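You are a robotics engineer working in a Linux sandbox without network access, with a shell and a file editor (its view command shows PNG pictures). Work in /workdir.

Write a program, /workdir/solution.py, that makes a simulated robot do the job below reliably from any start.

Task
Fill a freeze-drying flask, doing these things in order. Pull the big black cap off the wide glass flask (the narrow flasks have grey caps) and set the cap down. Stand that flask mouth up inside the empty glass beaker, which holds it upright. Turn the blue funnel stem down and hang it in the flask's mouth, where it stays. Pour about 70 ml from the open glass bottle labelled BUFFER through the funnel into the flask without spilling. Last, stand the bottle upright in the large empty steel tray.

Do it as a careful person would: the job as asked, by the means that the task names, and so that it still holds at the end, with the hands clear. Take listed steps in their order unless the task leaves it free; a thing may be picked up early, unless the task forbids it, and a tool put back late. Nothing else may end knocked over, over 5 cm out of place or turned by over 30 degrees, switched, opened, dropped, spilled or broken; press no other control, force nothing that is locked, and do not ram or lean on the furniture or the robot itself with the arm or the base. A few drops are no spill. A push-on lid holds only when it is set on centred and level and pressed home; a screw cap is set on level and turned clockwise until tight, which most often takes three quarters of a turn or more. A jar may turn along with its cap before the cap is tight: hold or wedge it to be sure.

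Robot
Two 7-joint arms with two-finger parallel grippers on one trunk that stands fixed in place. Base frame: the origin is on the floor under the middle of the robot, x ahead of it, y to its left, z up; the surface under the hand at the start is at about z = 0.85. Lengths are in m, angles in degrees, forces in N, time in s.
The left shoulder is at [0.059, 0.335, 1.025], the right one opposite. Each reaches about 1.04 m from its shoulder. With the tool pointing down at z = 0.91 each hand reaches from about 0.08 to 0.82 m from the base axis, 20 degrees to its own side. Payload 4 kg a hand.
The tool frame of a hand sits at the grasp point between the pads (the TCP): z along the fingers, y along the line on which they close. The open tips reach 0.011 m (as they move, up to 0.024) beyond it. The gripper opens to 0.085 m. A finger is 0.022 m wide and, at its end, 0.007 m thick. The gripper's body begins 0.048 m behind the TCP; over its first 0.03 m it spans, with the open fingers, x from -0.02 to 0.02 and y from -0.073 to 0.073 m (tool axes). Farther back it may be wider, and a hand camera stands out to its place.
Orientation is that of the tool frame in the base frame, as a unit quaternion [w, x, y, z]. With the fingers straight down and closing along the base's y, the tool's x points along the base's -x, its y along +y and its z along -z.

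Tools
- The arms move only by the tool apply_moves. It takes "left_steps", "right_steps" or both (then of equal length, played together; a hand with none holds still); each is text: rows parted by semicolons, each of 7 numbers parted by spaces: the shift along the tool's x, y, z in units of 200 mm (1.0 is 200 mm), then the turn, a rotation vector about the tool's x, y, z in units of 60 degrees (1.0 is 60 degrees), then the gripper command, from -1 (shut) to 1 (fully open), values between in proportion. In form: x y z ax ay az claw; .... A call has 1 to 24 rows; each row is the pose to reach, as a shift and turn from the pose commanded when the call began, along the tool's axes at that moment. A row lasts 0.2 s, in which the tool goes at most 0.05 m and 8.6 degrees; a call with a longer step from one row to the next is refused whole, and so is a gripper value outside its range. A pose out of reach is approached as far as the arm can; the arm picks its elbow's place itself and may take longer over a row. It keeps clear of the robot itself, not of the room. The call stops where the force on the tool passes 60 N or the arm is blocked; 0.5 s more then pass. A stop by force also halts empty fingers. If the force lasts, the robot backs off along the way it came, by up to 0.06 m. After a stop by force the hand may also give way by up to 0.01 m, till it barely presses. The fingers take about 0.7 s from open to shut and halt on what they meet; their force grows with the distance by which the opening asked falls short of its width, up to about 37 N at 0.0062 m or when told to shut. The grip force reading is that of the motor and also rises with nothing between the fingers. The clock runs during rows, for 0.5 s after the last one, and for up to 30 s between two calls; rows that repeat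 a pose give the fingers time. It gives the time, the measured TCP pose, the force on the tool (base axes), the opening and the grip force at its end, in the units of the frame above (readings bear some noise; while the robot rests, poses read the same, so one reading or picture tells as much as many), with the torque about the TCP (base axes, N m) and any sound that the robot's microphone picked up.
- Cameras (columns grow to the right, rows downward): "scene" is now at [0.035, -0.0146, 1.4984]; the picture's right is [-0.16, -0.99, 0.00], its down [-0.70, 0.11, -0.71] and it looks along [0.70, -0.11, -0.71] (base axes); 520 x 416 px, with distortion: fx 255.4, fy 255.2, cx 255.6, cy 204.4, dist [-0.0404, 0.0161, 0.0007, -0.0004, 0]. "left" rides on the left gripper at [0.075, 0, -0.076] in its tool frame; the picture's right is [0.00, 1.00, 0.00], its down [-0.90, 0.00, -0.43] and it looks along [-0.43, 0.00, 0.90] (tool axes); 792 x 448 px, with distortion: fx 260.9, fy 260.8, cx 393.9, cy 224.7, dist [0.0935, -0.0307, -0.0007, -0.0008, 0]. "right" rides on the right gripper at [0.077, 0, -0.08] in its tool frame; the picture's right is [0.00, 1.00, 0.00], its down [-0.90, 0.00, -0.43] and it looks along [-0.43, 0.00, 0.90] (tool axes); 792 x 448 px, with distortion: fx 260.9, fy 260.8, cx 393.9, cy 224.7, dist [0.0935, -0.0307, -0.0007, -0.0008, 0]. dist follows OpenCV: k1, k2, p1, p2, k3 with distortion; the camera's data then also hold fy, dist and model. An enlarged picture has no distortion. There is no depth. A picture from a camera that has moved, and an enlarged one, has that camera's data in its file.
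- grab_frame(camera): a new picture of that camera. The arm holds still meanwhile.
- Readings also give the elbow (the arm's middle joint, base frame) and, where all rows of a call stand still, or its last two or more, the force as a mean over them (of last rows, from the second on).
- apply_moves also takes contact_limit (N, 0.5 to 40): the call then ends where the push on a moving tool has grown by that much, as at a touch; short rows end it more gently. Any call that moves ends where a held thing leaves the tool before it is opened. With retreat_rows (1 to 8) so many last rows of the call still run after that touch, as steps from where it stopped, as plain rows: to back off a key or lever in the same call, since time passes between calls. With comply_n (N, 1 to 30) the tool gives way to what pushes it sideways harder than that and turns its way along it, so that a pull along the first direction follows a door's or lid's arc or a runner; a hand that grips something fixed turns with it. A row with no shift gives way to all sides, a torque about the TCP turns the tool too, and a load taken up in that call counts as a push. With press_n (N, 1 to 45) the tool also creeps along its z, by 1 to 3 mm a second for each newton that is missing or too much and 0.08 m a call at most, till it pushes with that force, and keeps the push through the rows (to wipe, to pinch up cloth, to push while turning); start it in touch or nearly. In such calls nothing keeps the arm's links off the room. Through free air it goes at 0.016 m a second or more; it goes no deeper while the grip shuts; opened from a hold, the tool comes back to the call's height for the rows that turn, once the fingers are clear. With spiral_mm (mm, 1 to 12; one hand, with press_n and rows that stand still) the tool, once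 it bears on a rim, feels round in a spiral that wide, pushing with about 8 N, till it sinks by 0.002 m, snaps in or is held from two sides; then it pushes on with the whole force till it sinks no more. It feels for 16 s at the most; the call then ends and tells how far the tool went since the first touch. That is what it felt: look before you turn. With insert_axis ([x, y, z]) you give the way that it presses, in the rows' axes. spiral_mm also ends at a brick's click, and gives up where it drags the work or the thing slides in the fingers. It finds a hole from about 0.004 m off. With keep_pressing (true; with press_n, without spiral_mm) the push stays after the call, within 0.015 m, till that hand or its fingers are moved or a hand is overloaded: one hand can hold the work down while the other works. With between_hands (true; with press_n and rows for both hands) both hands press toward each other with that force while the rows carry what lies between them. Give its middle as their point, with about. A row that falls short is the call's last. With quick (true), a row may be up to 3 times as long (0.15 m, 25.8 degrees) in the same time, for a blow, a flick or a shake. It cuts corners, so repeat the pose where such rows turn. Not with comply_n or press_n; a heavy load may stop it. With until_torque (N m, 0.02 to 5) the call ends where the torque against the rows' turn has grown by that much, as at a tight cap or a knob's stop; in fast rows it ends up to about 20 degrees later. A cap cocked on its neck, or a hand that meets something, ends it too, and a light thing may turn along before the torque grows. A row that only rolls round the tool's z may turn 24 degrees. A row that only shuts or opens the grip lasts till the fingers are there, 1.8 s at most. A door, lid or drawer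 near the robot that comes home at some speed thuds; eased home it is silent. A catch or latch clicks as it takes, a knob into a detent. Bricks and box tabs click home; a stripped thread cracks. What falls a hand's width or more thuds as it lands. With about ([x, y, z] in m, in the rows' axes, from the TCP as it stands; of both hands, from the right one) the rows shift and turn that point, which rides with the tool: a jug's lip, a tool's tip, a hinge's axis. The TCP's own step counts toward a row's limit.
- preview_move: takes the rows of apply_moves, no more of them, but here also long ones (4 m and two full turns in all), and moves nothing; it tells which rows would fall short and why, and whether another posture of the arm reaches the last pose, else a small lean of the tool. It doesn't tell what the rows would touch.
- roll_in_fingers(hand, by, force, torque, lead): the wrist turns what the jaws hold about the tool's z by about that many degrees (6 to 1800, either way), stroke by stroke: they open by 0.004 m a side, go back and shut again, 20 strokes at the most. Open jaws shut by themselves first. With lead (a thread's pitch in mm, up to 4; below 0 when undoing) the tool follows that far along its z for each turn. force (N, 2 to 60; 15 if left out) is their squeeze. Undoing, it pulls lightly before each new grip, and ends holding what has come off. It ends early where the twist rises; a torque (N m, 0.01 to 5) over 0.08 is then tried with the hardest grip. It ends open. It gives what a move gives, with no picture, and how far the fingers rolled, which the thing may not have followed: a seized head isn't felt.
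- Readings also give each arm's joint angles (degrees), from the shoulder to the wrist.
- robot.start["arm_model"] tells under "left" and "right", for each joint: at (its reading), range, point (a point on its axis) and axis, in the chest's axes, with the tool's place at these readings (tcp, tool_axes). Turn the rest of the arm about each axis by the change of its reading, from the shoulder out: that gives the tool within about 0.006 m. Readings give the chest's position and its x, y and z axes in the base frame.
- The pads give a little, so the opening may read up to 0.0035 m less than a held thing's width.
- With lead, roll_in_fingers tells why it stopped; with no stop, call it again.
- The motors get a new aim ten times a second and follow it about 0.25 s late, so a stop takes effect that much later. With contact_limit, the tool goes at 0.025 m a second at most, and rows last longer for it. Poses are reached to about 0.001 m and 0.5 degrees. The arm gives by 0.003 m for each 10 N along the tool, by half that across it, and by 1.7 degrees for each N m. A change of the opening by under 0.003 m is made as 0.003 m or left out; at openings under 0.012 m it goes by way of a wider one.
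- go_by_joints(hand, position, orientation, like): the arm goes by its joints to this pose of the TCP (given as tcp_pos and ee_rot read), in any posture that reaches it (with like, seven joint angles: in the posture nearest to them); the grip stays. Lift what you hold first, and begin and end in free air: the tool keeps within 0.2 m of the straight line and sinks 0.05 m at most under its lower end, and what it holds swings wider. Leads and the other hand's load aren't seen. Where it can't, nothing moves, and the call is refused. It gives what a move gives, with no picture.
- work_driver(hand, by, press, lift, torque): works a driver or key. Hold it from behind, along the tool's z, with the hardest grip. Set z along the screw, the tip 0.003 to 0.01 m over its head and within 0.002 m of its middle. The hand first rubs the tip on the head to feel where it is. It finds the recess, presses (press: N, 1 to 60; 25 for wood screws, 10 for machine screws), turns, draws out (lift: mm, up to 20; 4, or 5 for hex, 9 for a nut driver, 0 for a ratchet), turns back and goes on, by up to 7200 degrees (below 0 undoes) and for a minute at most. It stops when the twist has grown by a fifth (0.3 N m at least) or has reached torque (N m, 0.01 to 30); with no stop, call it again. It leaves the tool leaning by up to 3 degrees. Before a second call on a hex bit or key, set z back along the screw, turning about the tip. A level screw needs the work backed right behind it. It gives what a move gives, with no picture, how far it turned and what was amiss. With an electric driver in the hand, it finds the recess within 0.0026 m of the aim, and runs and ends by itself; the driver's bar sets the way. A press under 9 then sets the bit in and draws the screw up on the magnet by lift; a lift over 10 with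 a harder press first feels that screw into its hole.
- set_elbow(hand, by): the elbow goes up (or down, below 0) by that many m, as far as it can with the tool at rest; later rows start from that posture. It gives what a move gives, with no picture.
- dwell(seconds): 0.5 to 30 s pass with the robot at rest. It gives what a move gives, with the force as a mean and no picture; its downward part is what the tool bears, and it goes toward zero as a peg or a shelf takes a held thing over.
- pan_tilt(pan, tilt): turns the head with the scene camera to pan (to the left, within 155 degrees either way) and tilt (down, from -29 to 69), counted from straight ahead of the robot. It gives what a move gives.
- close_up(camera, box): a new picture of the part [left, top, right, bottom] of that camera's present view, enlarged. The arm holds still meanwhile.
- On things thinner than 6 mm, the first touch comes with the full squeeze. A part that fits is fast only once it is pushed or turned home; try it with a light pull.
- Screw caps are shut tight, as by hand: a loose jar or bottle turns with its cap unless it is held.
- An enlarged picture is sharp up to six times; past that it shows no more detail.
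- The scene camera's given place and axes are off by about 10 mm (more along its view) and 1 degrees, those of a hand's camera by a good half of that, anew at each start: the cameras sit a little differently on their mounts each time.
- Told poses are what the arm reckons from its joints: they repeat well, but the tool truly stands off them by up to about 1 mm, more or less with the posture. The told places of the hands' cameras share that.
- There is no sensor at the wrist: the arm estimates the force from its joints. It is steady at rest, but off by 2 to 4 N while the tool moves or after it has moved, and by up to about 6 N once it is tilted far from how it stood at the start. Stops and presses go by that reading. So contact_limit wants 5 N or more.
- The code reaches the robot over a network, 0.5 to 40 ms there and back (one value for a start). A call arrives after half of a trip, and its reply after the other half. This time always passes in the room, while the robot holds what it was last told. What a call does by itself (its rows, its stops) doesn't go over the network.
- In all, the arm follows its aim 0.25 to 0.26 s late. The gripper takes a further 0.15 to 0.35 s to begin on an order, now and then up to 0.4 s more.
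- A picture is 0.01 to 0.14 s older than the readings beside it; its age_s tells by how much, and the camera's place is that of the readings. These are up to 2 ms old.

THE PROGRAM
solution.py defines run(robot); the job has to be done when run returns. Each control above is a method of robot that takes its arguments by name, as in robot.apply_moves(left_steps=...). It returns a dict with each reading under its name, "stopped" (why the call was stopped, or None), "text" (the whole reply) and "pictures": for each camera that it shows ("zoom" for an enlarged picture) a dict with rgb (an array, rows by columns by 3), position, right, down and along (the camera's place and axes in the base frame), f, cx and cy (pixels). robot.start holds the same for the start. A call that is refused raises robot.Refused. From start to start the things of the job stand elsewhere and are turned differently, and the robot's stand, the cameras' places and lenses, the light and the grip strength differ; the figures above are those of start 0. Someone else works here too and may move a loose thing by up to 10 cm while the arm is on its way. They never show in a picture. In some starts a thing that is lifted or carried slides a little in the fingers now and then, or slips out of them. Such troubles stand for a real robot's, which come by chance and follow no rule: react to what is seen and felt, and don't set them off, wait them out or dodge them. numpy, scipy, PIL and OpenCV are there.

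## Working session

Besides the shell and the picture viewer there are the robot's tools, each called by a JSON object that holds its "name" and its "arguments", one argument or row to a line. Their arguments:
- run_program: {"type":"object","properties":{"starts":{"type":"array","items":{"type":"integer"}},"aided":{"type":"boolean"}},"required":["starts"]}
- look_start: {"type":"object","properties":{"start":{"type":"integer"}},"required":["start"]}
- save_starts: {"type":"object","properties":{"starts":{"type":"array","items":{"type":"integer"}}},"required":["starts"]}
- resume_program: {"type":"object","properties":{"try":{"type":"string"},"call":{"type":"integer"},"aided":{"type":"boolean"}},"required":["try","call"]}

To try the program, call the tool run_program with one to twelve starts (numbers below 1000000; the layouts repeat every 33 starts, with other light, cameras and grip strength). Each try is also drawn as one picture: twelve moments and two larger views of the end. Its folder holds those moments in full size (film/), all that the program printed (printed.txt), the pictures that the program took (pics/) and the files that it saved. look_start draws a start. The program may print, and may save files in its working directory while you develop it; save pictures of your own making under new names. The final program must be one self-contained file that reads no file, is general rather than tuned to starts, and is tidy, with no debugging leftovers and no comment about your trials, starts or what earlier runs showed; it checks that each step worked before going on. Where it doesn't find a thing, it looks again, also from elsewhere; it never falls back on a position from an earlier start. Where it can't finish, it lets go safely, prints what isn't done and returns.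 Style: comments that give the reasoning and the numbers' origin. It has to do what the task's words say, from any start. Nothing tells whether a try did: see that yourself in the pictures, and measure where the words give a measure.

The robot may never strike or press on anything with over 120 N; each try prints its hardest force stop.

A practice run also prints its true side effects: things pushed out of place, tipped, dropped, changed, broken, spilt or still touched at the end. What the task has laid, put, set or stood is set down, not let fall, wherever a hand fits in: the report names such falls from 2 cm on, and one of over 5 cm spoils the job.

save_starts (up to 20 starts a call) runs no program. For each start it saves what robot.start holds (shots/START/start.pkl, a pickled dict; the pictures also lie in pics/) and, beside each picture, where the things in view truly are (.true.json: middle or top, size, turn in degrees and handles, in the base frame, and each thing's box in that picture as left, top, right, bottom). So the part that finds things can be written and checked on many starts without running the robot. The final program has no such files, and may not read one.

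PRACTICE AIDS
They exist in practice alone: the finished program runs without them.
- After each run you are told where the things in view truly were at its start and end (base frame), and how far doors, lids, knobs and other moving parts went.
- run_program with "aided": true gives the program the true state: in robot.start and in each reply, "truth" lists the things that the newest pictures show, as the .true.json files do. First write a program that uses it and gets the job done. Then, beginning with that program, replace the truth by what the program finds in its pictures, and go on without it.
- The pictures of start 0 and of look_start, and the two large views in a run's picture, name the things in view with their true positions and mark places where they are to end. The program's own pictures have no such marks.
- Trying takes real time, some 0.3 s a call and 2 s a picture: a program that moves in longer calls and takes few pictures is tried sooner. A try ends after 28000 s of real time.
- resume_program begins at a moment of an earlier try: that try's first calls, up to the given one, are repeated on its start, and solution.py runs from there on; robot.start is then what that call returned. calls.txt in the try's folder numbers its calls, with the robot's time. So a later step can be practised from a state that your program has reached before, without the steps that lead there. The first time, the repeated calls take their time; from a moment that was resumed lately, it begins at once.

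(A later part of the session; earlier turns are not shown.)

```bash
cd /workdir && cp -r src tmp/src_v6 && wc -l src/*.py && cat src/p1.py src/p2.py
```

```text
   67 src/dev.py
  274 src/p1.py
  264 src/p2.py
  428 src/p3.py
  165 src/p4.py
  238 src/p5.py
  552 src/p6.py
 1988 total
"""Fill a freeze-drying flask.

The left hand lifts the wide flask and holds it while the right hand pulls the cap off,
sets it down, takes the flask by its neck and stands it in the beaker.  The left hand
lifts the funnel by its stem and passes it to the right hand, which pinches its wall and
hangs it in the flask.  The right hand pours while the left camera reads the level, and
then stands the bottle in the tray.

All things are found with the two hand cameras, whose places on their mounts are first
measured from the pictures themselves.  Units are m, degrees and ml.  A pose is a 4 x 4
matrix in the base frame; most functions also take stacks of them.
"""
import contextlib
import copy
import itertools
import math
from dataclasses import dataclass, field

import cv2
import numpy as np
from scipy.ndimage import gaussian_filter, gaussian_filter1d, maximum_filter1d
from scipy.optimize import least_squares
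from scipy.spatial.transform import Rotation

TABLE = 0.85                      # height of the bench, as given
TALLEST = 0.14                    # no loose thing on it is higher: the bottle measures 0.136
UP = np.array([0.0, 0.0, 1.0])
RANDOM = np.random.default_rng(0)


class Trouble(Exception):
    """A step did not work out; the message says how."""


# ---------------------------------------------------------------- geometry

def unit(v):
    v = np.asarray(v, float)
    return v / np.maximum(np.linalg.norm(v, axis=-1, keepdims=True), 1e-12)


def turn(axis, degrees):
    return Rotation.from_rotvec(unit(axis) * math.radians(degrees)).as_matrix()


def level(heading):
    """The level unit vector with this heading (0 is ahead, 90 is to the left)."""
    return np.array([math.cos(math.radians(heading)), math.sin(math.radians(heading)), 0.0])


def heading_of(v):
    return math.degrees(math.atan2(v[1], v[0]))


def angle_between(a, b):
    return np.degrees(np.arccos(np.clip((unit(a) * unit(b)).sum(-1), -1, 1)))


def pose(place=(0, 0, 0), axes=np.eye(3)):
    place, axes = np.asarray(place, float), np.asarray(axes, float)
    T = np.zeros(np.broadcast_shapes(place.shape[:-1], axes.shape[:-2]) + (4, 4))
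    T[..., :3, :3], T[..., :3, 3], T[..., 3, 3] = axes, place, 1.0
    return T


def axes_of(z, x):
    """The axes whose z is given and whose x comes nearest to the given one."""
    z = unit(z)
    x = unit(np.asarray(x, float) - z * (z @ x))
    return np.column_stack([x, np.cross(z, x), z])


def tool(heading, pitch, roll=0.0):
    """Tool axes: fingers along `heading`, `pitch` below level, camera on top at roll 0."""
    return (turn(UP, heading) @ turn([0, 1, 0], pitch) @ axes_of([1, 0, 0], UP)
            @ turn(UP, roll))


def nudge(change):
    """The pose given by three shifts and a rotation vector."""
    return pose(change[:3], Rotation.from_rotvec(change[3:]).as_matrix())


def moved(T, by):
    return pose(T[:3, 3] + by, T[:3, :3])


def backed(T, by):
    return moved(T, -by * T[:3, 2])


def carry(T, points):
    """Points (n, 3) given in the frame(s) T, in the base frame."""
    return np.asarray(points) @ np.swapaxes(T[..., :3, :3], -1, -2) + T[..., None, :3, 3]


def at(T, *point):
    return T[:3, :3] @ np.array(point, float) + T[:3, 3]


def inverse(T):
    return np.linalg.inv(T)


def turn_between(A, B):
    """Rotation vector(s) in the base frame that take the axes of pose A to those of B."""
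    R = B[..., :3, :3] @ np.swapaxes(A[..., :3, :3], -1, -2)
    return Rotation.from_matrix(R.reshape(-1, 3, 3)).as_rotvec().reshape(R.shape[:-1])


def between(A, B, share):
    R = Rotation.from_rotvec(turn_between(A, B) * share).as_matrix()
    return pose(A[..., :3, 3] + share * (B - A)[..., :3, 3], R @ A[..., :3, :3])


def steps_between(A, B, shift, degrees):
    """How many steps of at most this shift and turn lead from A to B."""
    return max(1, math.ceil(np.linalg.norm((B - A)[..., :3, 3], axis=-1).max() / shift),
               math.ceil(np.degrees(np.linalg.norm(turn_between(A, B), axis=-1)).max() / degrees))


# ---------------------------------------------------------------- arm model

# Lengths, joint senses and ranges are those of robot.start["arm_model"], without its
# offsets of 5 mm.  That is enough to foresee where the links go.
UPPER_ARM, FOREARM, WRIST_TO_TCP = 0.421, 0.3143, 0.3095
SHOULDER = {'left': np.array([0.06, 0.33, 1.025]), 'right': np.array([0.06, -0.33, 1.025])}
SENSE = {'left': np.array([-1, 1, 1, 1, 1, 1, 1]), 'right': np.array([1, 1, -1, 1, -1, 1, -1])}
# The elbow is kept bent by 14 degrees or more, so that model errors never leave a pose out of reach.
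JOINT_MIN = np.array([-175, -126, -175, 14, -175, -117, -175])
JOINT_MAX = np.array([175, 126, 175, 145, 175, 117, 175])
ELBOW_SWINGS = np.radians(np.arange(-45, 106, 15))    # from straight up, outward positive


def about(axis, angle):
    """Rotation matrices about y (axis 1) or z (axis 2), for an array of angles in radians."""
    a, b = (axis + 1) % 3, (axis + 2) % 3
    R = np.zeros(np.shape(angle) + (3, 3))
    R[..., axis, axis] = 1
    R[..., a, a] = R[..., b, b] = np.cos(angle)
    R[..., b, a] = np.sin(angle)
    R[..., a, b] = -R[..., b, a]
    return R


def forward(side, joints):
    """Tool pose, elbow, wrist and the seven joint axes for joint angles (..., 7)."""
    q = np.radians(joints * SENSE[side])
    R, axes = np.eye(3), []
    for i in range(7):
        R = R @ about(2 - i % 2, q[..., i])
        axes.append(R[..., 2 - i % 2])
    elbow = SHOULDER[side] + UPPER_ARM * axes[2]
    wrist = elbow + FOREARM * axes[4]
    return pose(wrist + WRIST_TO_TCP * axes[6], R * [-1, -1, 1]), elbow, wrist, np.stack(axes, -2)


def postures(side, T):
    """All joint angles (n, 7) that reach a tool pose, for a range of elbow swings."""
    d = T[:3, 3] - WRIST_TO_TCP * T[:3, 2] - SHOULDER[side]
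    span = np.linalg.norm(d)
    if not UPPER_ARM - FOREARM < span < UPPER_ARM + FOREARM:
        return np.zeros((0, 7))
    along = (UPPER_ARM ** 2 - FOREARM ** 2 + span ** 2) / (2 * span)
    high = unit(UP - d * d[2] / span ** 2)
    out = np.cross(high, d / span) * (1 if side == 'left' else -1)
    ring = np.outer(np.cos(ELBOW_SWINGS), high) + np.outer(np.sin(ELBOW_SWINGS), out)
    upper = along * d / span + math.sqrt(UPPER_ARM ** 2 - along ** 2) * ring

    def bend(v, sign):                    # the z and y turns that bring z onto v
        return np.arctan2(sign * v[:, 1], sign * v[:, 0]), sign * np.radians(angle_between(v, UP))

    found = []
    for shoulder_sign, wrist_sign in itertools.product((1, -1), repeat=2):
        q1, q2 = bend(upper, shoulder_sign)
        R = about(2, q1) @ about(1, q2)
        q3, q4 = bend(np.einsum('nji,nj->ni', R, d - upper), 1)
        rest = np.swapaxes(R @ about(2, q3) @ about(1, q4), 1, 2) @ (T[:3, :3] * [-1, -1, 1])
        q5, q6 = bend(rest[:, :, 2], wrist_sign)
        q7 = np.arctan2(wrist_sign * rest[:, 2, 1], -wrist_sign * rest[:, 2, 0])
        found.append(np.degrees(np.column_stack([q1, q2, q3, q4, q5, q6, q7])) * SENSE[side])
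    found = np.concatenate(found)
    return found[joint_room(found) > 5]


def joint_room(joints):
    return np.minimum(joints - JOINT_MIN, JOINT_MAX - joints).min(-1)


def follow(side, joints, T):
    """The joints (n, 7) after a short row to T, and how far the tool falls short.

    apply_moves changes the joints as little as it can, like damped least squares.
    """
    for last in (False, False, False, True):
        now, elbow, wrist, axes = forward(side, joints)
        miss = np.concatenate([(T - now)[:, :3, 3], turn_between(now, T)], 1)
        if last:
            return joints, np.linalg.norm(miss, axis=1)
        pivots = np.stack([elbow * 0 + SHOULDER[side]] * 3 + [elbow] + [wrist] * 3, 1)
        J = np.concatenate([np.cross(axes, now[:, None, :3, 3] - pivots), axes], 2)
        pull = np.linalg.solve(np.swapaxes(J, 1, 2) @ J + 1e-4 * np.eye(6), miss[..., None])
        joints = joints + np.degrees(J @ pull)[..., 0] * SENSE[side]


# ---------------------------------------------------------------- solids

def finger_balls(gap):
    """Tips, pads and inner links of the fingers as balls (x, y, z, radius) in the tool frame."""
    return np.array([[0, s * y, z, r] for s in (1, -1) for y, z, r in (
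        (gap / 2 + 0.003, 0.012, 0.010), (gap / 2 + 0.006, -0.008, 0.012),
        (gap / 4 + 0.014, -0.042, 0.019))])


def hand_balls(gap):
    """The rest of the hand, from the given gripper sizes and from pictures of it."""
    sides = [[x, s * y, z, r] for s in (1, -1) for x, y, z, r in (
        (0, gap / 2 + 0.016, -0.032, 0.016),          # middle finger joint
        (0, 0.044 + gap / 7, -0.065, 0.020),          # outer link
        (0, 0.035, -0.090, 0.024),                    # knuckle
        (0.055, 0.028, -0.162, 0.024))]               # sensor bar on the wrist
    return np.array(sides + [
        [0, 0, -0.078, 0.030], [0, 0, -0.112, 0.043], [0, 0, -0.148, 0.044],      # body
        [-0.048, 0, -0.118, 0.022],                                               # cable box
        [0.082, 0, -0.088, 0.024], [0.055, 0, -0.108, 0.016],                     # camera, stalk
        [0, 0, -0.19, 0.047], [0, 0, -0.23, 0.047], [0, 0, -0.27, 0.05], [0, 0, -0.31, 0.053]])


@dataclass
class Block:
    """An upright box that stands on the floor; `corners` are its low and high x, y in `frame`."""
    corners: tuple
    top: float
    frame: np.ndarray = field(default_factory=pose)

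    def distance(self, points):
        xy = (points - self.frame[:3, 3]) @ self.frame[:3, :2]
        out = np.maximum(self.corners[0] - xy, xy - self.corners[1])
        out = np.concatenate([out, points[..., 2:] - self.top], -1)
        return np.linalg.norm(np.maximum(out, 0), axis=-1) + np.minimum(out.max(-1), 0)


@dataclass
class Column:
    """An upright cylinder that stands on the floor."""
    middle: np.ndarray
    radius: float
    top: float

    def distance(self, points):
        side = np.linalg.norm(points[..., :2] - self.middle[:2], axis=-1) - self.radius
        over = points[..., 2] - self.top
        return np.hypot(np.maximum(side, 0), np.maximum(over, 0)) + np.minimum(np.maximum(side, over), 0)


@dataclass
class Balls:
    middles: np.ndarray
    radii: np.ndarray

    def distance(self, points):
        flat, distances = points.reshape(-1, 3), []
        for part in np.array_split(flat, 1 + len(flat) * len(self.radii) // 500_000):     # to spare memory
            squares = (part ** 2).sum(1)[:, None] - 2 * part @ self.middles.T + (self.middles ** 2).sum(1)
            distances.append((np.sqrt(np.maximum(squares, 0)) - self.radii).min(1))
        return np.concatenate(distances).reshape(points.shape[:-1])


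def bench_up_to(height):
    """All room over the bench up to a height.  Its edge lies 0.24 m or more ahead of the robot."""
    return Block(((0.24, -2), (2, 2)), TABLE + height)


MAST = Column(np.zeros(3), 0.075, 1.58)       # the robot's own mast and head


# ---------------------------------------------------------------- moving an arm

class NoWay(Trouble):
    """No clear way was found; the arm has not left the free air."""


class Slipped(Trouble):
    """The thing in a hand has left it."""


class Arm:
    """One arm: its readings, what it holds, and moves that are checked before they are made."""

    def __init__(self, cell, side):
        self.cell, self.side = cell, side
        self.opening = 0.085          # as last commanded; 0 means shut with full force
        self.load = None              # the Thing in the fingers
        self.hold = None              # its pose in the tool frame
        self.first_gap = self.last_gap = 0.0      # at the grip, and after the last move
        self.ahead = None             # the joints along the path that was last planned
        self.mount = np.zeros(6)      # shift and turn of the camera off its told place
        self.lens = None              # a view of its camera, in the tool frame

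    def reading(self, name):
        return self.cell.readings[f'{self.side}_{name}']

    @property
    def pose(self):
        w, x, y, z = self.reading('ee_rot')
        return pose(self.reading('tcp_pos'), Rotation.from_quat([x, y, z, w]).as_matrix())

    @property
    def joints(self):
        return np.array(self.reading('joint angles'), float)

    @property
    def gap(self):
        return self.reading('finger_gap')

    # ---- what the arm takes up

    def balls(self, joints, gap=None):
        """Middles and radii of the arm's balls, and how many of them, first, are fingers and load."""
        T, elbow, wrist, _ = forward(self.side, joints)
        gap = self.gap if gap is None else gap
        front = finger_balls(gap)
        if self.load:
            load = self.load.shape.balls
            front = np.vstack([front, np.column_stack([carry(self.hold, load[:, :3]), load[:, 3]])])
        local = np.vstack([front, hand_balls(gap)])
        links = ([wrist + (elbow - wrist) * k / 5 for k in range(1, 6)]
                 + [elbow + (SHOULDER[self.side] - elbow) * k / 6 for k in range(1, 7)])
        middles = np.concatenate([carry(T, local[:, :3]), np.stack(links, -2)], -2)
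        return middles, np.concatenate([local[:, 3], np.full(len(links), 0.056)]), len(front)

    def solid(self, joints=None):
        """The arm as it stands, or all that it sweeps in a row of postures."""
        middles, radii, _ = self.balls(self.joints[None] if joints is None else joints)
        return Balls(middles.reshape(-1, 3), np.tile(radii, len(middles)))

    def clearance(self, joints, solids, touchable=(), gap=None):
        """The least distance to the solids; fingers and load may meet the touchable ones."""
        middles, radii, front = self.balls(joints, gap)
        # Against its own upper arm, only the hand counts: the links adjoin it.
        own = np.linalg.norm(middles[..., :-13, None, :] - middles[..., None, -4:, :], axis=-1)
        room = [(own - radii[:-13, None] - radii[-4:]).min((-1, -2))]
        room += [(s.distance(middles) - radii).min(-1) for s in solids]
        room += [(s.distance(middles[..., front:, :]) - radii[front:]).min(-1) for s in touchable]
        return np.min(room, 0)

    # ---- planning

    def weigh(self, paths, costs, solids, touchable, gap):
        """Try each path (poses in a row) from each posture at its first pose.

        Returns the path's number and the joints along it for all that fit, best first.
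        """
        firsts = [postures(self.side, path[0]) for path in paths]
        which = np.repeat(np.arange(len(paths)), [len(f) for f in firsts])
        traces = np.concatenate(firsts)[:, None]
        room, slack = np.ones(len(which)), np.full(len(which), 90.0)
        stations = [paths[:, 0]]
        for A, B in itertools.pairwise(paths.swapaxes(0, 1)):
            n = steps_between(A, B, 0.035, 12)
            stations += [between(A, B, k / n) for k in range(1, n + 1)]
        for T in stations:
            if len(which) == 0:
                return []
            joints, short = follow(self.side, traces[:, -1], T[which])
            room = np.minimum(room, self.clearance(joints, solids, touchable, gap))
            slack = np.minimum(slack, joint_room(joints))
            # A joint that leaps in one short step marks a singular posture.
            keep = (room > 0) & (slack > 5) & (short < 0.003) & (abs(joints - traces[:, -1]).max(1) < 25)
            traces = np.concatenate([traces, joints[:, None]], 1)
            which, traces, room, slack = (a[keep] for a in (which, traces, room, slack))
        # A cost of 1 is worth 10 mm of clearance under 40 mm (3 mm under 12 mm), 10 degrees of
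        # joint room under 25, 0.25 m of elbow height or 200 degrees of joint travel.
        cost = (costs[which] + np.maximum(0.04 - room, 0) / 0.01 + np.maximum(0.012 - room, 0) / 0.004
                + np.maximum(25 - slack, 0) / 10 - forward(self.side, traces)[1][..., 2].min(1) / 0.25
                + abs(traces[:, 0] - self.joints).max(1) / 200)
        return [(which[i], traces[i]) for i in np.argsort(cost)]

    def route(self, goal):
        """Postures that lead to the goal joints in straight joint moves, high over all things."""
        start, solids = self.joints, self.cell.overhead(self)
        need = min(0.03, *self.clearance(np.array([start, goal]), solids)) - 0.004

        def clear(a, b):
            n = max(3, math.ceil(abs(a - b).max() / 6))
            way = np.linspace(a, b, n)
            if self.load:
                lean = angle_between((forward(self.side, way)[0] @ self.hold)[:, :3, 2], UP)
                if lean.max() > self.load.shape.most_lean:
                    return False
            return self.clearance(way, solids).min() > need

        if clear(start, goal):
            return [goal]
        # Otherwise go by way of one posture near the middle, trying the shortest ways first.
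        middle = between(*forward(self.side, np.array([start, goal]))[0], 0.5)
        vias = [RANDOM.normal((start + goal) / 2, 25, (150, 7))]
        for _ in range(12):
            place = middle[:3, 3] + RANDOM.normal([0, 0, 0.08], 0.08)
            vias.append(postures(self.side, pose(place, turn(UP, RANDOM.normal(0, 35)) @ middle[:3, :3])))
        vias = np.concatenate(vias)
        vias = vias[(joint_room(vias) > 10) & (self.clearance(vias, solids) > need + 0.01)]
        length = np.linalg.norm(vias - start, axis=1) + np.linalg.norm(vias - goal, axis=1)
        for via in vias[np.argsort(length)[:80]]:
            if clear(start, via) and clear(via, goal):
                return [via, goal]
        return None

    def reach(self, choices, path, room=None, gap=None):
        """Go to the first pose of the best path, in a posture that suits the rest of it.

        `choices` maps each argument of `path` to its cost.  `room` is what Cell.room gives;
        without it the whole path has to lie high over the things.  Returns the choice made.
        """
        self.rise()
        keys = list(choices)
        paths = np.array([path(key) for key in keys])
        solids, touchable = room or (self.cell.overhead(self), [])
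        # After a trouble, chance gets a say, so that the next try is made and seen from elsewhere.
        costs = np.array(list(choices.values())) + RANDOM.normal(0, 0.5 * self.cell.troubles, len(keys))
        ways = self.weigh(paths, costs, solids, touchable, gap) if keys else []
        for number, trace in ways[:40]:
            vias = self.route(trace[0])
            if vias is None:
                continue
            try:
                for via in vias[:-1]:
                    self.swing(via)
                self.swing(trace[0], paths[number, 0])
            except self.cell.robot.Refused:
                continue
            self.ahead = trace
            return keys[number]
        raise NoWay(f'the {self.side} arm has no clear way to where it is needed')

    def go(self, T):
        self.reach({0: 0}, lambda _: [T])

    # ---- moving

    def swing(self, goal, T=None):
        """A straight joint move, halved until each part is one that go_by_joints takes as it is."""
        start = self.joints
        places = forward(self.side, np.linspace(start, goal, 13))[0][:, :3, 3]
        astray = np.linalg.norm(places - np.linspace(places[0], places[-1], 13), axis=1).max()
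        sink = min(places[0, 2], places[-1, 2]) - places[:, 2].min()
        if astray > 0.14 or sink > 0.03:           # its limits are 0.2 and 0.05 m
            self.swing((start + goal) / 2)
            return self.swing(goal, T)
        T = forward(self.side, goal)[0] if T is None else T
        x, y, z, w = Rotation.from_matrix(T[:3, :3]).as_quat().tolist()
        self.cell.note(self.cell.robot.go_by_joints(
            hand=self.side, position=T[:3, 3].tolist(), orientation=[w, x, y, z], like=goal.tolist()))
        self.check_load()
        if self.cell.readings['stopped']:
            raise Trouble(f"the {self.side} arm was stopped: {self.cell.readings['stopped']}")

    def rows(self, poses, **options):
        """One apply_moves call through these poses; tells whether it ran to its end."""
        local = inverse(self.pose) @ np.array(poses)
        turns = np.degrees(Rotation.from_matrix(local[:, :3, :3]).as_rotvec())
        claw = np.full(len(local), self.opening / 0.085 * 2 - 1)
        table = np.column_stack([local[:, :3, 3] / 0.2, turns / 60, claw])
        text = '; '.join(' '.join(f'{v:.5f}' for v in row) for row in table)
        self.cell.note(self.cell.robot.apply_moves(**{f'{self.side}_steps': text}, **options))
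        self.check_load()
        return not self.cell.readings['stopped']

    def slide(self, *poses, step=0.025, degrees=6.0, feel=None):
        """Move straight through the poses.  With `feel` (N) a touch ends it and gives False."""
        way = [self.pose]
        for T in poses:
            n = steps_between(way[-1], T, step, degrees)
            way += [between(way[-1], T, k / n) for k in range(1, n + 1)]
        for i in range(1, len(way), 24):
            if not self.rows(way[i:i + 24], **({'contact_limit': feel} if feel else {})):
                if feel:
                    return False
                raise Trouble(f"the {self.side} arm was stopped: {self.cell.readings['stopped']}")
        if np.linalg.norm((self.pose - way[-1])[:3, 3]) > 0.012:
            raise Trouble(f'the {self.side} arm fell short of a pose')
        return True

    def shift(self, by, **options):
        return self.slide(moved(self.pose, by), **options)

    def rise(self):
        """Back out of a handover, and lift hand and load out of the height at which things stand."""
        other = self.cell.other(self)
        meeting = np.linalg.norm((self.pose - other.pose)[:3, 3]) < 0.2
        if meeting and not self.load and self.clearance(self.joints, [other.solid()]) < 0.01:
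            self.slide(backed(self.pose, 0.07))
        middles, radii, _ = self.balls(self.joints)
        lack = TABLE + TALLEST + 0.02 - (middles[:-11, 2] - radii[:-11]).min()
        if lack > 0:
            self.shift(UP * (lack + 0.012))

    def set_opening(self, opening):
        self.opening = opening
        self.rows([self.pose] * 3)

    def grip(self, thing, width, T):
        """Shut on a thing of that width at pose T; open again and give False if the gap says otherwise."""
        before = self.opening
        self.set_opening(0.0)
        if not width - 0.005 < self.gap < width + 0.004:      # the pads give by up to 3.5 mm
            self.set_opening(before)
            return False
        self.load, self.hold = thing, inverse(self.pose) @ T
        self.first_gap, self.last_gap, thing.pose = self.gap, self.gap, T
        return True

    def release(self, opening=0.085):
        self.load = None
        self.set_opening(opening)

    def placing(self, place, heading, up=UP):
        """The tool pose, fingers toward `heading`, that has the load's foot at `place`, its axis along `up`."""
        fingers = heading_of(inverse(self.hold)[:3, 2])
        return pose(place, axes_of(up, level(heading)) @ turn(UP, -fingers)) @ inverse(self.hold)

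    def check_load(self):
        """Carry the load's pose along, and notice if it is gone."""
        if not self.load:
            return
        self.load.pose = self.pose @ self.hold
        if self.cell.readings['stopped'] or self.gap < self.last_gap - 0.002:
            stopped = self.cell.readings['stopped']
            self.cell.note({**self.cell.robot.dwell(seconds=1.0), 'stopped': stopped})    # empty fingers shut
        self.last_gap = self.gap
        if self.gap < max(self.first_gap - 0.01, 0.0015):
            thing, self.load = self.load, None
            thing.lost = thing is not self.cell.other(self).load
            if self.gap > 0.0015:         # caught by a narrower part, as a bottle by its neck: set it down
                if thing.lost:
                    self.shift(UP * (TABLE + 0.03 - self.pose[2, 3]), step=0.004, feel=5)
                self.set_opening(0.085)
            raise Slipped(f'the {thing.name} slipped out of the {self.side} hand')
```

```bash
cd /workdir && cat src/p6.py
```

```text
# ---------------------------------------------------------------- the amount in the flask

WANTED = 70.0
BORE = 0.0275                         # the flask's inner radius: its wall is 2 mm thick
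# The bottle's wetted section is about 64 by 100 mm with its middle 65 mm from the lip, which
# gives 7.3 ml a degree; with liquid still on its way from the last step, up to 9 arrive.
ML_PER_DEGREE, MOST_PER_DEGREE = 7.3, 9.0


def flask_volume(height):
    """The ml in the flask at a level over its foot.

    Its bottom takes 3.5 mm and its rounding 8.6 ml; the 3 % bring that in line with the beaker's scale.
    """
    return 1.03 * (math.pi * BORE ** 2 * (height - 0.0035) * 1e6 - 8.6)


def read_flask(before, now, foot):
    """The ml in the flask from two views from one place, or None where no level shows.

    In the difference of the pictures the liquid's surface is a disc, most often a dark one.  The
    level is where both its front and its back edge show; under 16 mm they are lost in the
    rounded bottom.
    """
    heights = np.arange(0.005, 0.07, 0.00025)
    facing = heading_of(before.eye - foot)
    arcs = BORE * np.array([[level(facing + side + a) for a in np.linspace(-55, 55, 51)] for side in (0, 180)])
    discs, backs = [], []
    for aside in np.arange(-0.005, 0.0055, 0.001):    # the flask has this much play in the beaker
        edges = []
        for arc, sign in zip(arcs, (-1, 1)):
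            points = foot + aside * level(facing + 90) + heights[:, None, None] * UP + arc
            change = now.sample('grey', now.pixels(points)) - before.sample('grey', before.pixels(points))
            step = sign * 6.25 * gaussian_filter(change, (2.5, 2), order=(1, 0))
            # An edge has to show along 70 % of the arc, which glints, drops and shadows do not.
            edges.append(np.percentile(maximum_filter1d(np.maximum(step, -0.7 * step), 5, axis=0), 30, axis=1))
        # The meniscus lifts the back edge by up to 3 mm.
        discs.append(np.sqrt(gaussian_filter1d(edges[0], 2) * maximum_filter1d(edges[1], 25)))
        backs.append(edges[1])
    disc = np.max(discs, 0) * (heights > 0.016)
    if disc.max() < 0.055:            # twice what grain and shadows give in a dry flask
        return None
    # The liquid bends and mirrors other lines, but from 5 mm over its level on nothing has changed.
    over = np.maximum.accumulate(np.max(backs, 0)[::-1])[::-1]
    height = heights[np.argmax(np.where(disc > 0.045, disc, -1)[:-20] - over[20:])]
    # The 4 mm of glass in front, of index 1.47, make the edge seem lower than it is.
    down = math.radians(90 - angle_between(before.eye - foot - UP * height, UP))
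    return flask_volume(height + 0.004 * (math.tan(down) - math.tan(math.asin(math.sin(down) / 1.47))))


def stem_stays(before, now):
    """Whether the funnel's blue stem is where it was, in two views from one place."""
    stem = cv2.GaussianBlur(before.layers['blue'], (0, 0), 3) > np.median(before.layers['blue']) + 0.25
    return not stem.any() or np.mean(now.layers['blue'][stem] > np.median(now.layers['blue']) + 0.12) > 0.5


# ---------------------------------------------------------------- the job

TRIES = 8                             # for each step
FUNNEL_SEAT = 0.055                   # the hung funnel's rim stands this far over the flask's
SPARE_SPOTS = dict.fromkeys(itertools.product((0.4, 0.48), (-0.45, -0.3, -0.15, 0, 0.15, 0.3, 0.45)), 0)
MOST_TILT = 108                       # beyond this, only some 6 ml in the bottle's shoulder are left


def require(condition, otherwise):
    if not condition:
        raise Trouble(otherwise)


class Job(Cell):
    """The steps.  Each raises Trouble where a check fails, and can take up from where that left it."""

    def __init__(self, robot):
        super().__init__(robot)
        self.tilt = 56.0                  # the farthest so far; up to 56 even a bottle three quarters full keeps all
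        self.helper = None                # a hand that fetches something for the other
        self.levels = []                  # the readings of the flask, as (tilt, ml)

    def attempt(self, step, *arguments):
        """Do a step, and again after a trouble; tells whether it worked."""
        for self.troubles in range(TRIES):
            try:
                while self.doubted:
                    self.hunt(self.doubted.pop())
                if self.helper:
                    self.clear_hand(self.helper)
                    self.helper = None
                step(*arguments)
                return True
            except (Trouble, self.robot.Refused) as trouble:
                print(f'Trouble: {trouble}.')
        return False

    def pick(self, arm, thing, grasps):
        """Take a thing off the bench.

        `grasps` gives the ways to take it as it lies: their costs by key, the path for a key
        (a far look, a near look, the grasp), the opening to come with and the width to expect.
        """
        def sits():                       # within half a pad's width of where it was gripped
            return self.gauge(arm, [self.look(arm)]) and np.linalg.norm((arm.hold @ inverse(hold))[:3, 3]) < 0.012

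        choices, path, opening, width = grasps()
        self.park(self.other(arm))
        key = arm.reach(choices, lambda key: [*path(key), moved(path(key)[2], UP * 0.14)],
                        self.room(arm, thing, clutter=self.clutter.distance(thing.middle) > 0.07), opening)
        arm.set_opening(opening)
        self.confirm(thing, [self.look(arm)])
        arm.slide(path(key)[1])
        self.confirm(thing, [self.look(arm)])
        _, near, grasp = path(key)
        if arm.slide(grasp, feel=8) and arm.grip(thing, width, thing.pose):
            hold, lay = arm.hold, thing.pose
            arm.shift(UP * 0.03, step=0.01)
            if sits():
                arm.rise()
                if sits():
                    return
            arm.slide(moved(grasp, -UP * 0.003), feel=5)      # put it back, to take it anew
            arm.release(opening)
            thing.pose = lay
        arm.slide(near)
        raise Trouble(f'the {arm.side} hand got no good hold of the {thing.name}')

    def take(self, arm, thing, grasps):
        """Pick a thing up.  If it lies out of reach, either hand takes it as it can, to lay it better."""
        if thing.lost:
            self.hunt(thing)
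        try:
            self.pick(arm, thing, grasps)
        except NoWay:
            helper = self.other(arm) if self.troubles % 2 else arm
            if self.troubles and not helper.load:
                self.helper = helper
                self.pick(helper, thing, grasps)
            raise

    def meet(self, grasp, opening, thing, width):
        """The right hand grips what the left holds.  `grasp` gives its pose and the way back from it."""
        left, right = self.left, self.right

        def path(_=None):
            T, back = grasp()
            return [moved(T, back * 0.13), moved(T, back * 0.06), T]

        # The hands' places to each other are fixed by design; the room must be clear.
        right.reach({0: 0}, path, ([bench_up_to(TALLEST), MAST, *self.furniture], []))
        right.set_opening(opening)
        if all(self.gauge(left, [self.look(left), self.look(right)]) and right.slide(path()[leg], feel=8)
               for leg in (1, 2)):
            if right.grip(thing, width, left.load.pose @ pose([0, 0, CAP_SEAT * (thing is self.cap)])):
                return
        right.slide(path()[0])
        raise Trouble(f'the right hand could not take the {thing.name}')

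    def aim(self, path, key, check, target):
        """From the path's first pose to its second, correcting for the goal and the hold as seen at both."""
        right, planned = self.right, path(key)[1]
        for _ in range(2):
            views = [self.look(self.left, target, 0.3), self.look(right)]
            check(views)
            require(self.gauge(right, views), f'the {right.load.name} is not seen in the hand')
            # A large correction needs a new plan.
            require(steps_between(planned, path(key)[1], 0.03, 12) == 1, f'the {right.load.name} has slid in the hand')
            right.slide(path(key)[1])

    def set_down(self, arm, T, play=0.01):
        """Lower the load till it touches; tells whether it did, and not over `play` above this pose."""
        free = arm.slide(moved(T, UP * (play + 0.002)), feel=6) and arm.slide(moved(T, -UP * 0.035), step=0.004, feel=5)
        return not free and (arm.pose - T)[2, 3] < play

    def still_there(self, thing):
        """A last look from the left hand, before the right one lets go over a thing."""
        match = thing.settle(thing.pose, [self.look(self.left, thing.middle, 0.3)])
        near = np.linalg.norm(match.pose[:3, 3] - thing.place) < 0.012
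        return match.cover[0] < 0.25 or (near and thing.glimpsed(match))

    def put_away(self, arm, spots=None):
        """Lay what a hand holds on a free one of the spots (x, y: cost), by default near the bench's edge."""
        thing, other = arm.load, self.other(arm)
        # In the way of lying in which the fingers come most nearly from above.
        rest = min((rest @ pose(axes=turn(UP, spin)) for rest in RESTS[thing.shape] for spin in range(0, 360, 15)),
                   key=lambda rest: (rest @ inverse(arm.hold))[2, 2])

        def path(key):
            T = pose([*key[0], 0], turn(UP, key[1])) @ rest @ inverse(arm.hold)
            return [moved(T, UP * 0.18), moved(T, UP * 0.08), T, moved(backed(T, 0.05), UP * 0.04)]

        choices = {(spot, spin): cost for spin in range(0, 360, 15) for spot, cost in (spots or SPARE_SPOTS).items()}
        if not spots:                     # where the other hand can take it from
            choices = {key: 5 * (len(postures(other.side, path(key)[0])) < 8) for key in choices}
            self.park(other)
        key = arm.reach(choices, path, self.room(arm))
        self.confirm(None, [self.look(arm)])
        _, over, down, clear = path(key)
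        arm.slide(over)
        # It may have slid in the fingers unseen, by as much as a pad is wide.
        require(self.set_down(arm, down, 0.022), f'the {thing.name} met something on its way down')
        arm.release(min(arm.gap + 0.025, 0.085))
        thing.rest = rest
        arm.slide(clear)
        if not thing.find([self.look(arm)], thing.pose):
            thing.lost = True
            self.hunt(thing)

    def clear_hand(self, arm):
        if arm.load:
            self.put_away(arm)
        self.park(arm)

    # ---- flask and cap

    def flask_grasps(self):
        def path(key):
            # Across the flask's middle, leaning back toward its foot for reach, so that the
            # camera looks at the cap.  Under 55 degrees the palm would meet the glass, and
            # rolled by over 15 the lower finger the bench.
            way, pitch, roll = key
            axes = turn(self.flask.axis, roll) @ tool(heading_of(self.flask.axis) + way, pitch)
            T = backed(pose(at(self.flask.pose, 0, 0, 0.06), axes), 0.007 if pitch < 60 or roll else 0.004)
            return [backed(T, 0.18), backed(T, 0.07), T]

        # A hand that only fetches it may come from either end.
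        keys = itertools.product((0, 180) if self.helper else (0,), (55, 60, 65, 70, 80, 90, 100), (0, -15, 15))
        # Open to 76 mm only: a narrow flask lies close beside it.
        return {key: abs(key[1] - 67) / 10 + abs(key[2]) for key in keys}, path, 0.076, 0.059

    def cap_grasps(self):
        """Across its skirt, however it lies, with the finger tips clear of the bench."""
        def path(key):
            T = pose(at(self.cap.pose, 0, 0, 0.01), tool(*key))
            T[2, 3] = max(T[2, 3], TABLE + 0.024)
            return [backed(T, 0.18), backed(T, 0.08), T]

        headings = heading_of(self.cap.axis) + np.arange(0, 360, 30)
        return {(heading, pitch): (90 - pitch) / 15 for heading in headings for pitch in (90, 70, 55)
                if abs(level(heading + 90) @ self.cap.axis) < 0.2}, path, 0.085, 0.069

    def present_flask(self):
        """Have the flask in the left hand in front of the trunk, its mouth 50 degrees up toward the right."""
        left = self.left
        if self.right.load is self.flask:
            self.put_away(self.right)
        if left.load is not self.flask:
            self.take(left, self.flask, self.flask_grasps)
        left.go(pose([0.48, 0.05, 1.14], tool(-90, math.degrees(math.atan2(left.hold[0, 2], left.hold[2, 2])) - 50)))

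    def on_flask(self, height, back):
        """The right hand's grasp at this height of the flask, 40 degrees off its axis.

        The camera then looks along the axis, and the hand can stand the load up at pitch 50.
        """
        axis = self.flask.axis
        over = unit(UP - axis * axis[2])
        fingers = -axis * math.cos(math.radians(40)) + over * math.sin(math.radians(40))
        return pose(at(self.flask.pose, 0, 0, height) - over * back, axes_of(fingers, UP))

    def pull_cap(self):
        left, right, flask, cap = self.left, self.right, self.flask, self.cap
        if flask.shape is FLASK:
            return
        self.present_flask()
        self.meet(lambda: (T := self.on_flask(0.155, 0), -T[:3, 2]), 0.06, cap, 0.036)
        seated, self.sounds = right.pose, ''
        with contextlib.suppress(Trouble):                    # what came of the pull is checked next
            right.shift(flask.axis * 0.036, step=0.004)       # the skirt overlaps the neck by 11 mm
        flask.shape = FLASK
        if not (self.gauge(left, [self.look(left)]) or 'pop' in self.sounds):     # neither bare rim nor sound
            flask.shape = CAPPED_FLASK
            if right.load:
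                right.slide(seated, feel=8)
            right.release(0.06)
            cap.pose, cap.lost = None, False
            right.slide(backed(right.pose, 0.13))
            raise Trouble('the cap did not come off')
        right.shift(flask.axis * 0.05)

    def put_cap(self):
        """Stand the cap on the bare corner of the cardboard, far from the bottle, where the hand needs room."""
        if not self.right.load:
            self.take(self.right, self.cap, self.cap_grasps)
        spots = (at(self.sheet.pose, x, y, 0)[:2] for x in (0.06, 0.11, 0.16, 0.21) for y in (0.07, 0.13, 0.19))
        self.put_away(self.right, {tuple(spot): -min(np.linalg.norm(spot - self.bottle.place[:2]), 0.3) / 0.05
                                   for spot in spots})

    def stand_flask(self):
        left, right, flask, beaker = self.left, self.right, self.flask, self.beaker

        def path(heading):
            T = right.placing(beaker.place + UP * 0.004, heading)     # the beaker's bottom is 4 mm thick
            return [moved(T, UP * 0.17), moved(T, UP * 0.11), T]

        if flask.lost and self.over_beaker(flask) and self.make_sure(self.see_flask, beaker.place + UP * 0.1):
            flask.base, flask.lost = beaker, False
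        if flask.base is not beaker:
            if right.load is not flask or self.troubles == TRIES // 2:        # halfway, with a fresh grip
                self.present_flask()
                # By the neck alone: pads that touch its shoulder squeeze the flask out.
                self.meet(lambda: (self.on_flask(0.1285, 0.004), flask.axis), 0.075, flask, 0.052)
            if left.load:
                left.release()
                left.slide(backed(left.pose, 0.15))
            self.park(left)
            # The flask may swing between the pads.  With the right hand heading forward, the left
            # camera can see that from the side.
            heading = right.reach({h: abs(h - 15) / 25 for h in range(-30, 151, 15)}, path, self.room(right, beaker))
            self.watch(left, beaker.place + UP * 0.11, 30, heading)
            self.aim(path, heading, lambda views: self.confirm(beaker, views), beaker.place + UP * 0.14)
            require(self.set_down(right, path(heading)[2]) and self.still_there(beaker),
                    'the flask did not go into the beaker')
            right.release(0.075)
            flask.base = beaker
            right.shift(UP * 0.08)
        require(self.make_sure(self.see_flask, beaker.place + UP * 0.1), 'the flask is not seen in the beaker')

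    def over_beaker(self, thing):
        return np.linalg.norm((thing.place - self.beaker.place)[:2]) < 0.03

    def see_flask(self, views):
        """Update the beaker and the flask that stands in it; tells whether the flask is there."""
        beaker, flask = self.beaker, self.flask
        if not beaker.find(views, beaker.pose):
            return False
        # Only its rim is clear of the beaker's glass.
        match = fit(FLASK.parts[:1], pose(beaker.place + UP * 0.004), [view.of(flask) for view in views],
                    [0.003, 0.003, 0.0005, 0, 0, 0])
        if flask.seen(match):
            flask.pose = match.pose
        return flask.seen(match)

    # ---- funnel

    def on_wall(self, out, side=1):
        """The pinch of the funnel's wall on the side `out`, 6 mm in from the rim.

        Between the pads the wall comes to lie 32 degrees off the axis.
        """
        axis = self.funnel.axis
        out = unit(out - axis * (out @ axis))
        wall = axis * math.cos(math.radians(32)) - out * math.sin(math.radians(32))
        return pose(at(self.funnel.pose, 0, 0, 0.003) + out * 0.0555 + wall * 0.006,
                    axes_of(wall, side * np.cross(axis, out)))

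    def funnel_grasps(self):
        """By the stem if it stands on its rim; else by its wall, which is high over whatever lies near."""
        funnel, tab = self.funnel, self.funnel.pose[:3, 0]

        def stem(key):
            T = pose(at(funnel.pose, 0, 0, 0.102), tool(*key))
            return [moved(T, UP * 0.18), moved(T, UP * 0.07), T]

        def wall(key):
            T = self.on_wall(turn(funnel.axis, key[0]) @ UP, key[1])
            return [backed(T, 0.18), backed(T, 0.07), T]

        if funnel.axis[2] > 0.7:
            # The right hand will pinch the wall on the side of the tool's +y: the tab must be elsewhere.
            return {(heading, pitch): (90 - pitch) / 10 + 0.5 * (level(heading + 270) @ tab)
                    for heading in range(-180, 180, 15) for pitch in (90, 75, 60)
                    if angle_between(level(heading + 270), tab) > 60}, stem, 0.05, 0.018
        return {(spin, side): abs(spin) / 30 for spin in range(-60, 61, 15) for side in (1, -1)
                if angle_between(turn(funnel.axis, spin) @ UP, tab) > 40}, wall, 0.043, 0.008

    def pass_funnel(self):
        """Have the funnel in the right hand, pinched by its wall."""
        left, right, funnel = self.left, self.right, self.funnel
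        if funnel.lost:
            self.hunt(funnel)
        if not (left.load or right.load):
            self.take(left if funnel.axis[2] > 0.7 else right, funnel, self.funnel_grasps)
        if not right.load:
            pitch = math.degrees(math.atan2(-left.hold[0, 2], -left.hold[2, 2]))      # that holds it level
            left.go(pose([0.52, 0.16, 1.17], tool(-70, pitch)))
            self.meet(lambda: (T := self.on_wall(np.cross(UP, funnel.axis)), -T[:3, 2]), 0.043, funnel, 0.008)
        if left.load:
            left.release(0.05)
            left.slide(backed(left.pose, 0.1))
            self.gauge(right, [self.look(left), self.look(right)])
            left.slide(backed(left.pose, 0.05))

    def hang_funnel(self):
        left, right, funnel, flask, beaker = self.left, self.right, self.funnel, self.flask, self.beaker

        def path(heading):
            # It is let go 3 mm over its seat: pushed home, it would tip flask and beaker.
            T = right.placing(at(flask.pose, 0, 0, FLASK.height + FUNNEL_SEAT + 0.003), heading, -UP)
            return [moved(T, UP * 0.115), moved(T, UP * 0.08), T, backed(T, 0.06)]

        def check(views):
            self.confirm(beaker, views)
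            require(self.see_flask(views), 'the flask is not seen in the beaker')

        if funnel.lost and self.over_beaker(funnel) and self.make_sure(self.see_funnel, beaker.place + UP * 0.13):
            return
        self.pass_funnel()
        self.park(left)
        heading = right.reach(dict.fromkeys(range(-90, 211, 15), 0), path, self.room(right, beaker, flask))
        self.watch(left, beaker.place + UP * 0.13, 30, heading)
        self.aim(path, heading, check, beaker.place + UP * 0.17)
        right.slide(path(heading)[2], feel=6)
        require((right.pose - path(heading)[2])[2, 3] < 0.005 and self.still_there(beaker),
                'the funnel did not go into the flask')
        right.release(0.024)
        funnel.base = beaker
        right.slide(backed(right.pose, 0.06), step=0.01)
        if not self.make_sure(self.see_funnel, funnel.middle):
            funnel.base, funnel.lost = None, True
            raise Trouble('the funnel did not stay in the flask')

    def see_funnel(self, views):
        """Update the hung funnel; tells whether it sits in the flask's mouth."""
        funnel, mouth = self.funnel, at(self.flask.pose, 0, 0, FLASK.height)
        seated = pose(mouth + UP * FUNNEL_SEAT, axes_of(-UP, funnel.pose[:3, 0]))
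        match = max((funnel.fit(T, views, [0.003, 0.003, 0.003, 5, 5, 0], pose(mouth)) for T in (funnel.pose, seated)),
                    key=lambda match: match.merit)
        if not funnel.seen(match, 0.8) or np.linalg.norm(at(match.pose, 0, 0, FUNNEL_SEAT) - mouth) > 0.014:
            return False
        funnel.adopt(match.pose, views)
        funnel.base, funnel.lost = self.beaker, False
        return True

    # ---- bottle

    def bottle_grasps(self):
        def path(key):
            # At 62 mm, just over the middle of its weight, from where the camera sees its rim; and
            # a little short of its axis, for the palm's sake.
            back = level(key[0])
            T = pose(at(self.bottle.pose, 0, 0, 0.062) - 0.003 * back, tool(*key))
            return [moved(T, UP * 0.15 - back * 0.11), moved(T, UP * 0.04 - back * 0.075), T]

        return ({(heading, pitch): (pitch - 24) / 8 for heading in range(-75, 166, 15) for pitch in (24, 30, 36)},
                path, 0.085, 0.07)

    def take_bottle(self):
        if self.right.load is not self.bottle:
            self.take(self.right, self.bottle, self.bottle_grasps)

    def pouring(self, key, tilt):
        """The tool pose that has the bottle tilted over the funnel.

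        `key` holds the fingers' heading, the way of the tilt from there, and extra height.  The lip
        closes in on the funnel as the bottle's belly swings up; the stream's arc takes up the last 18 mm.
        """
        heading, toward, extra = key
        way = level(heading + toward)
        lip = (self.funnel.place - way * np.interp(tilt, [0, 30, 50, 70], [0.115, 0.07, 0.025, 0.018])
               + UP * (extra + np.interp(tilt, [0, 30, 50, 70, 85, 100], [0.125, 0.09, 0.064, 0.04, 0.026, 0.02])))
        upright = self.right.placing(-UP * BOTTLE.height - way * 0.0185, heading)
        return pose(lip, turn(np.cross(UP, way), tilt)) @ upright

    def pour(self):
        left, right = self.left, self.right

        def path(key):
            return [self.pouring(key, tilt) for tilt in (0, 30, 50, 70, 85, MOST_TILT)]

        def check():
            views = [self.look(left), self.look(right)]
            self.confirm(self.beaker, views)
            require(self.see_funnel(views), 'the funnel is not seen in the flask')
            require(self.gauge(right, views), 'the bottle is not seen in the hand')

        if min(self.amounts()) > WANTED - 6:          # a trouble came when it was all but done
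            return
        require(self.tilt < MOST_TILT, f'the bottle gave only about {self.amounts()[-1]:.0f} ml')
        self.take_bottle()
        self.park(left)
        key = right.reach({(h, t, e): e / 0.01 + (90 - abs(t)) / 50 for h in range(-15, 151, 15)
                           for t in (90, 65, -65, -90) for e in (0, 0.01)}, path, self.room(right))
        self.watch(left, self.flask.place + UP * 0.03, 26)
        check()
        try:
            right.slide(*path(key)[:3], degrees=4)
            check()
            self.dose(key)
        finally:
            # Back slowly at first, so that the stream breaks off over the funnel.
            tilt = angle_between(self.bottle.axis, UP)
            if right.load and tilt > 10:
                right.slide(self.pouring(key, tilt - 8), degrees=1.5)
                right.slide(*(self.pouring(key, t) for t in (85, 70, 50, 30, 0) if t < tilt - 8), degrees=4)

    def amounts(self):
        """What is in the flask by each of the last two readings, with what the bottle has given since."""
        return ([0, 0] + [ml + ML_PER_DEGREE * (self.tilt - tilt) for tilt, ml in self.levels])[-2:]

    def dose(self, key):
        """Tilt on in steps, each too small to overshoot, and read the flask after each.

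        No single reading is trusted: the higher of the last two sets the step, and both must say enough.
        """
        left, right, foot = self.left, self.right, self.flask.place
        before = self.look(left, foot + UP * 0.035, 0.11)
        right.slide(*(self.pouring(key, t) for t in (70, 85, self.tilt - 2) if t <= self.tilt - 2), degrees=2)
        while self.amounts()[1] < WANTED - 2.5 or self.amounts()[0] < WANTED - 12:
            require(self.tilt < MOST_TILT, 'the bottle is empty')
            self.tilt += float(np.clip((WANTED - max(self.amounts())) / MOST_PER_DEGREE, 0.4, 3.0))
            right.slide(self.pouring(key, self.tilt), degrees=1)
            # The stream takes some seconds to die down, which matters most near the end.
            self.note(self.robot.dwell(seconds=8 if self.levels else 4))
            now = self.look(left, foot + UP * 0.035, 0.11)
            require(stem_stays(before, now), 'the funnel has moved')
            amount = read_flask(before, now, foot)
            if amount is not None:
                self.levels.append((self.tilt, amount))

    def put_bottle(self):
        left, right, bottle, tray = self.left, self.right, self.bottle, self.tray

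        def path(heading):
            T = right.placing(tray.place + UP * 0.001, heading)
            return [moved(T, UP * 0.18), moved(T, UP * 0.045), T, moved(T, UP * 0.04 - level(heading) * 0.075)]

        def stands_in_tray(views):
            if not (bottle.find(views, bottle.pose) and tray.find(views, tray.pose)):
                return False
            # The tray's floor is 190 by 110 mm, and the bottle 70 mm wide.
            return (abs(at(inverse(tray.pose), *bottle.place)[:2]) < [0.062, 0.022]).all()

        self.take_bottle()
        self.park(left)
        heading = right.reach(dict.fromkeys(range(-75, 166, 15), 0), path, self.room(right, tray))
        self.watch(left, tray.place, 45, heading)
        self.aim(path, heading, lambda views: self.confirm(tray, views[:1]), tray.place + UP * 0.06)
        require(self.set_down(right, path(heading)[2]) and self.still_there(tray), 'the bottle missed the tray')
        right.release()
        right.slide(path(heading)[3], step=0.01)
        require(self.make_sure(stands_in_tray, tray.place), 'the bottle does not stand well in the tray')


def run(robot):
    job = Job(robot)
    steps = [(job.survey, 'finding the things'), (job.pull_cap, 'pulling the cap off'),
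             (job.put_cap, 'setting the cap down'), (job.stand_flask, 'standing the flask in the beaker'),
             (job.hang_funnel, 'hanging the funnel in the flask'), (job.pour, 'pouring 70 ml'),
             (job.put_bottle, 'standing the bottle in the tray')]
    undone, stuck = [], False
    for step, name in steps:
        if stuck or not job.attempt(step):
            undone.append(name)
            stuck = step != job.put_cap or bool(job.right.load) or stuck      # a lost cap holds nothing up
    job.doubted.clear()
    for arm in (job.right, job.left):
        if not job.attempt(job.clear_hand, arm):
            undone.append(f'taking the {arm.side} hand clear')
    if undone:
        print('Not done:', '; '.join(undone))
    else:
        print(f'Done; the flask holds about {job.amounts()[-1]:.0f} ml.')
```

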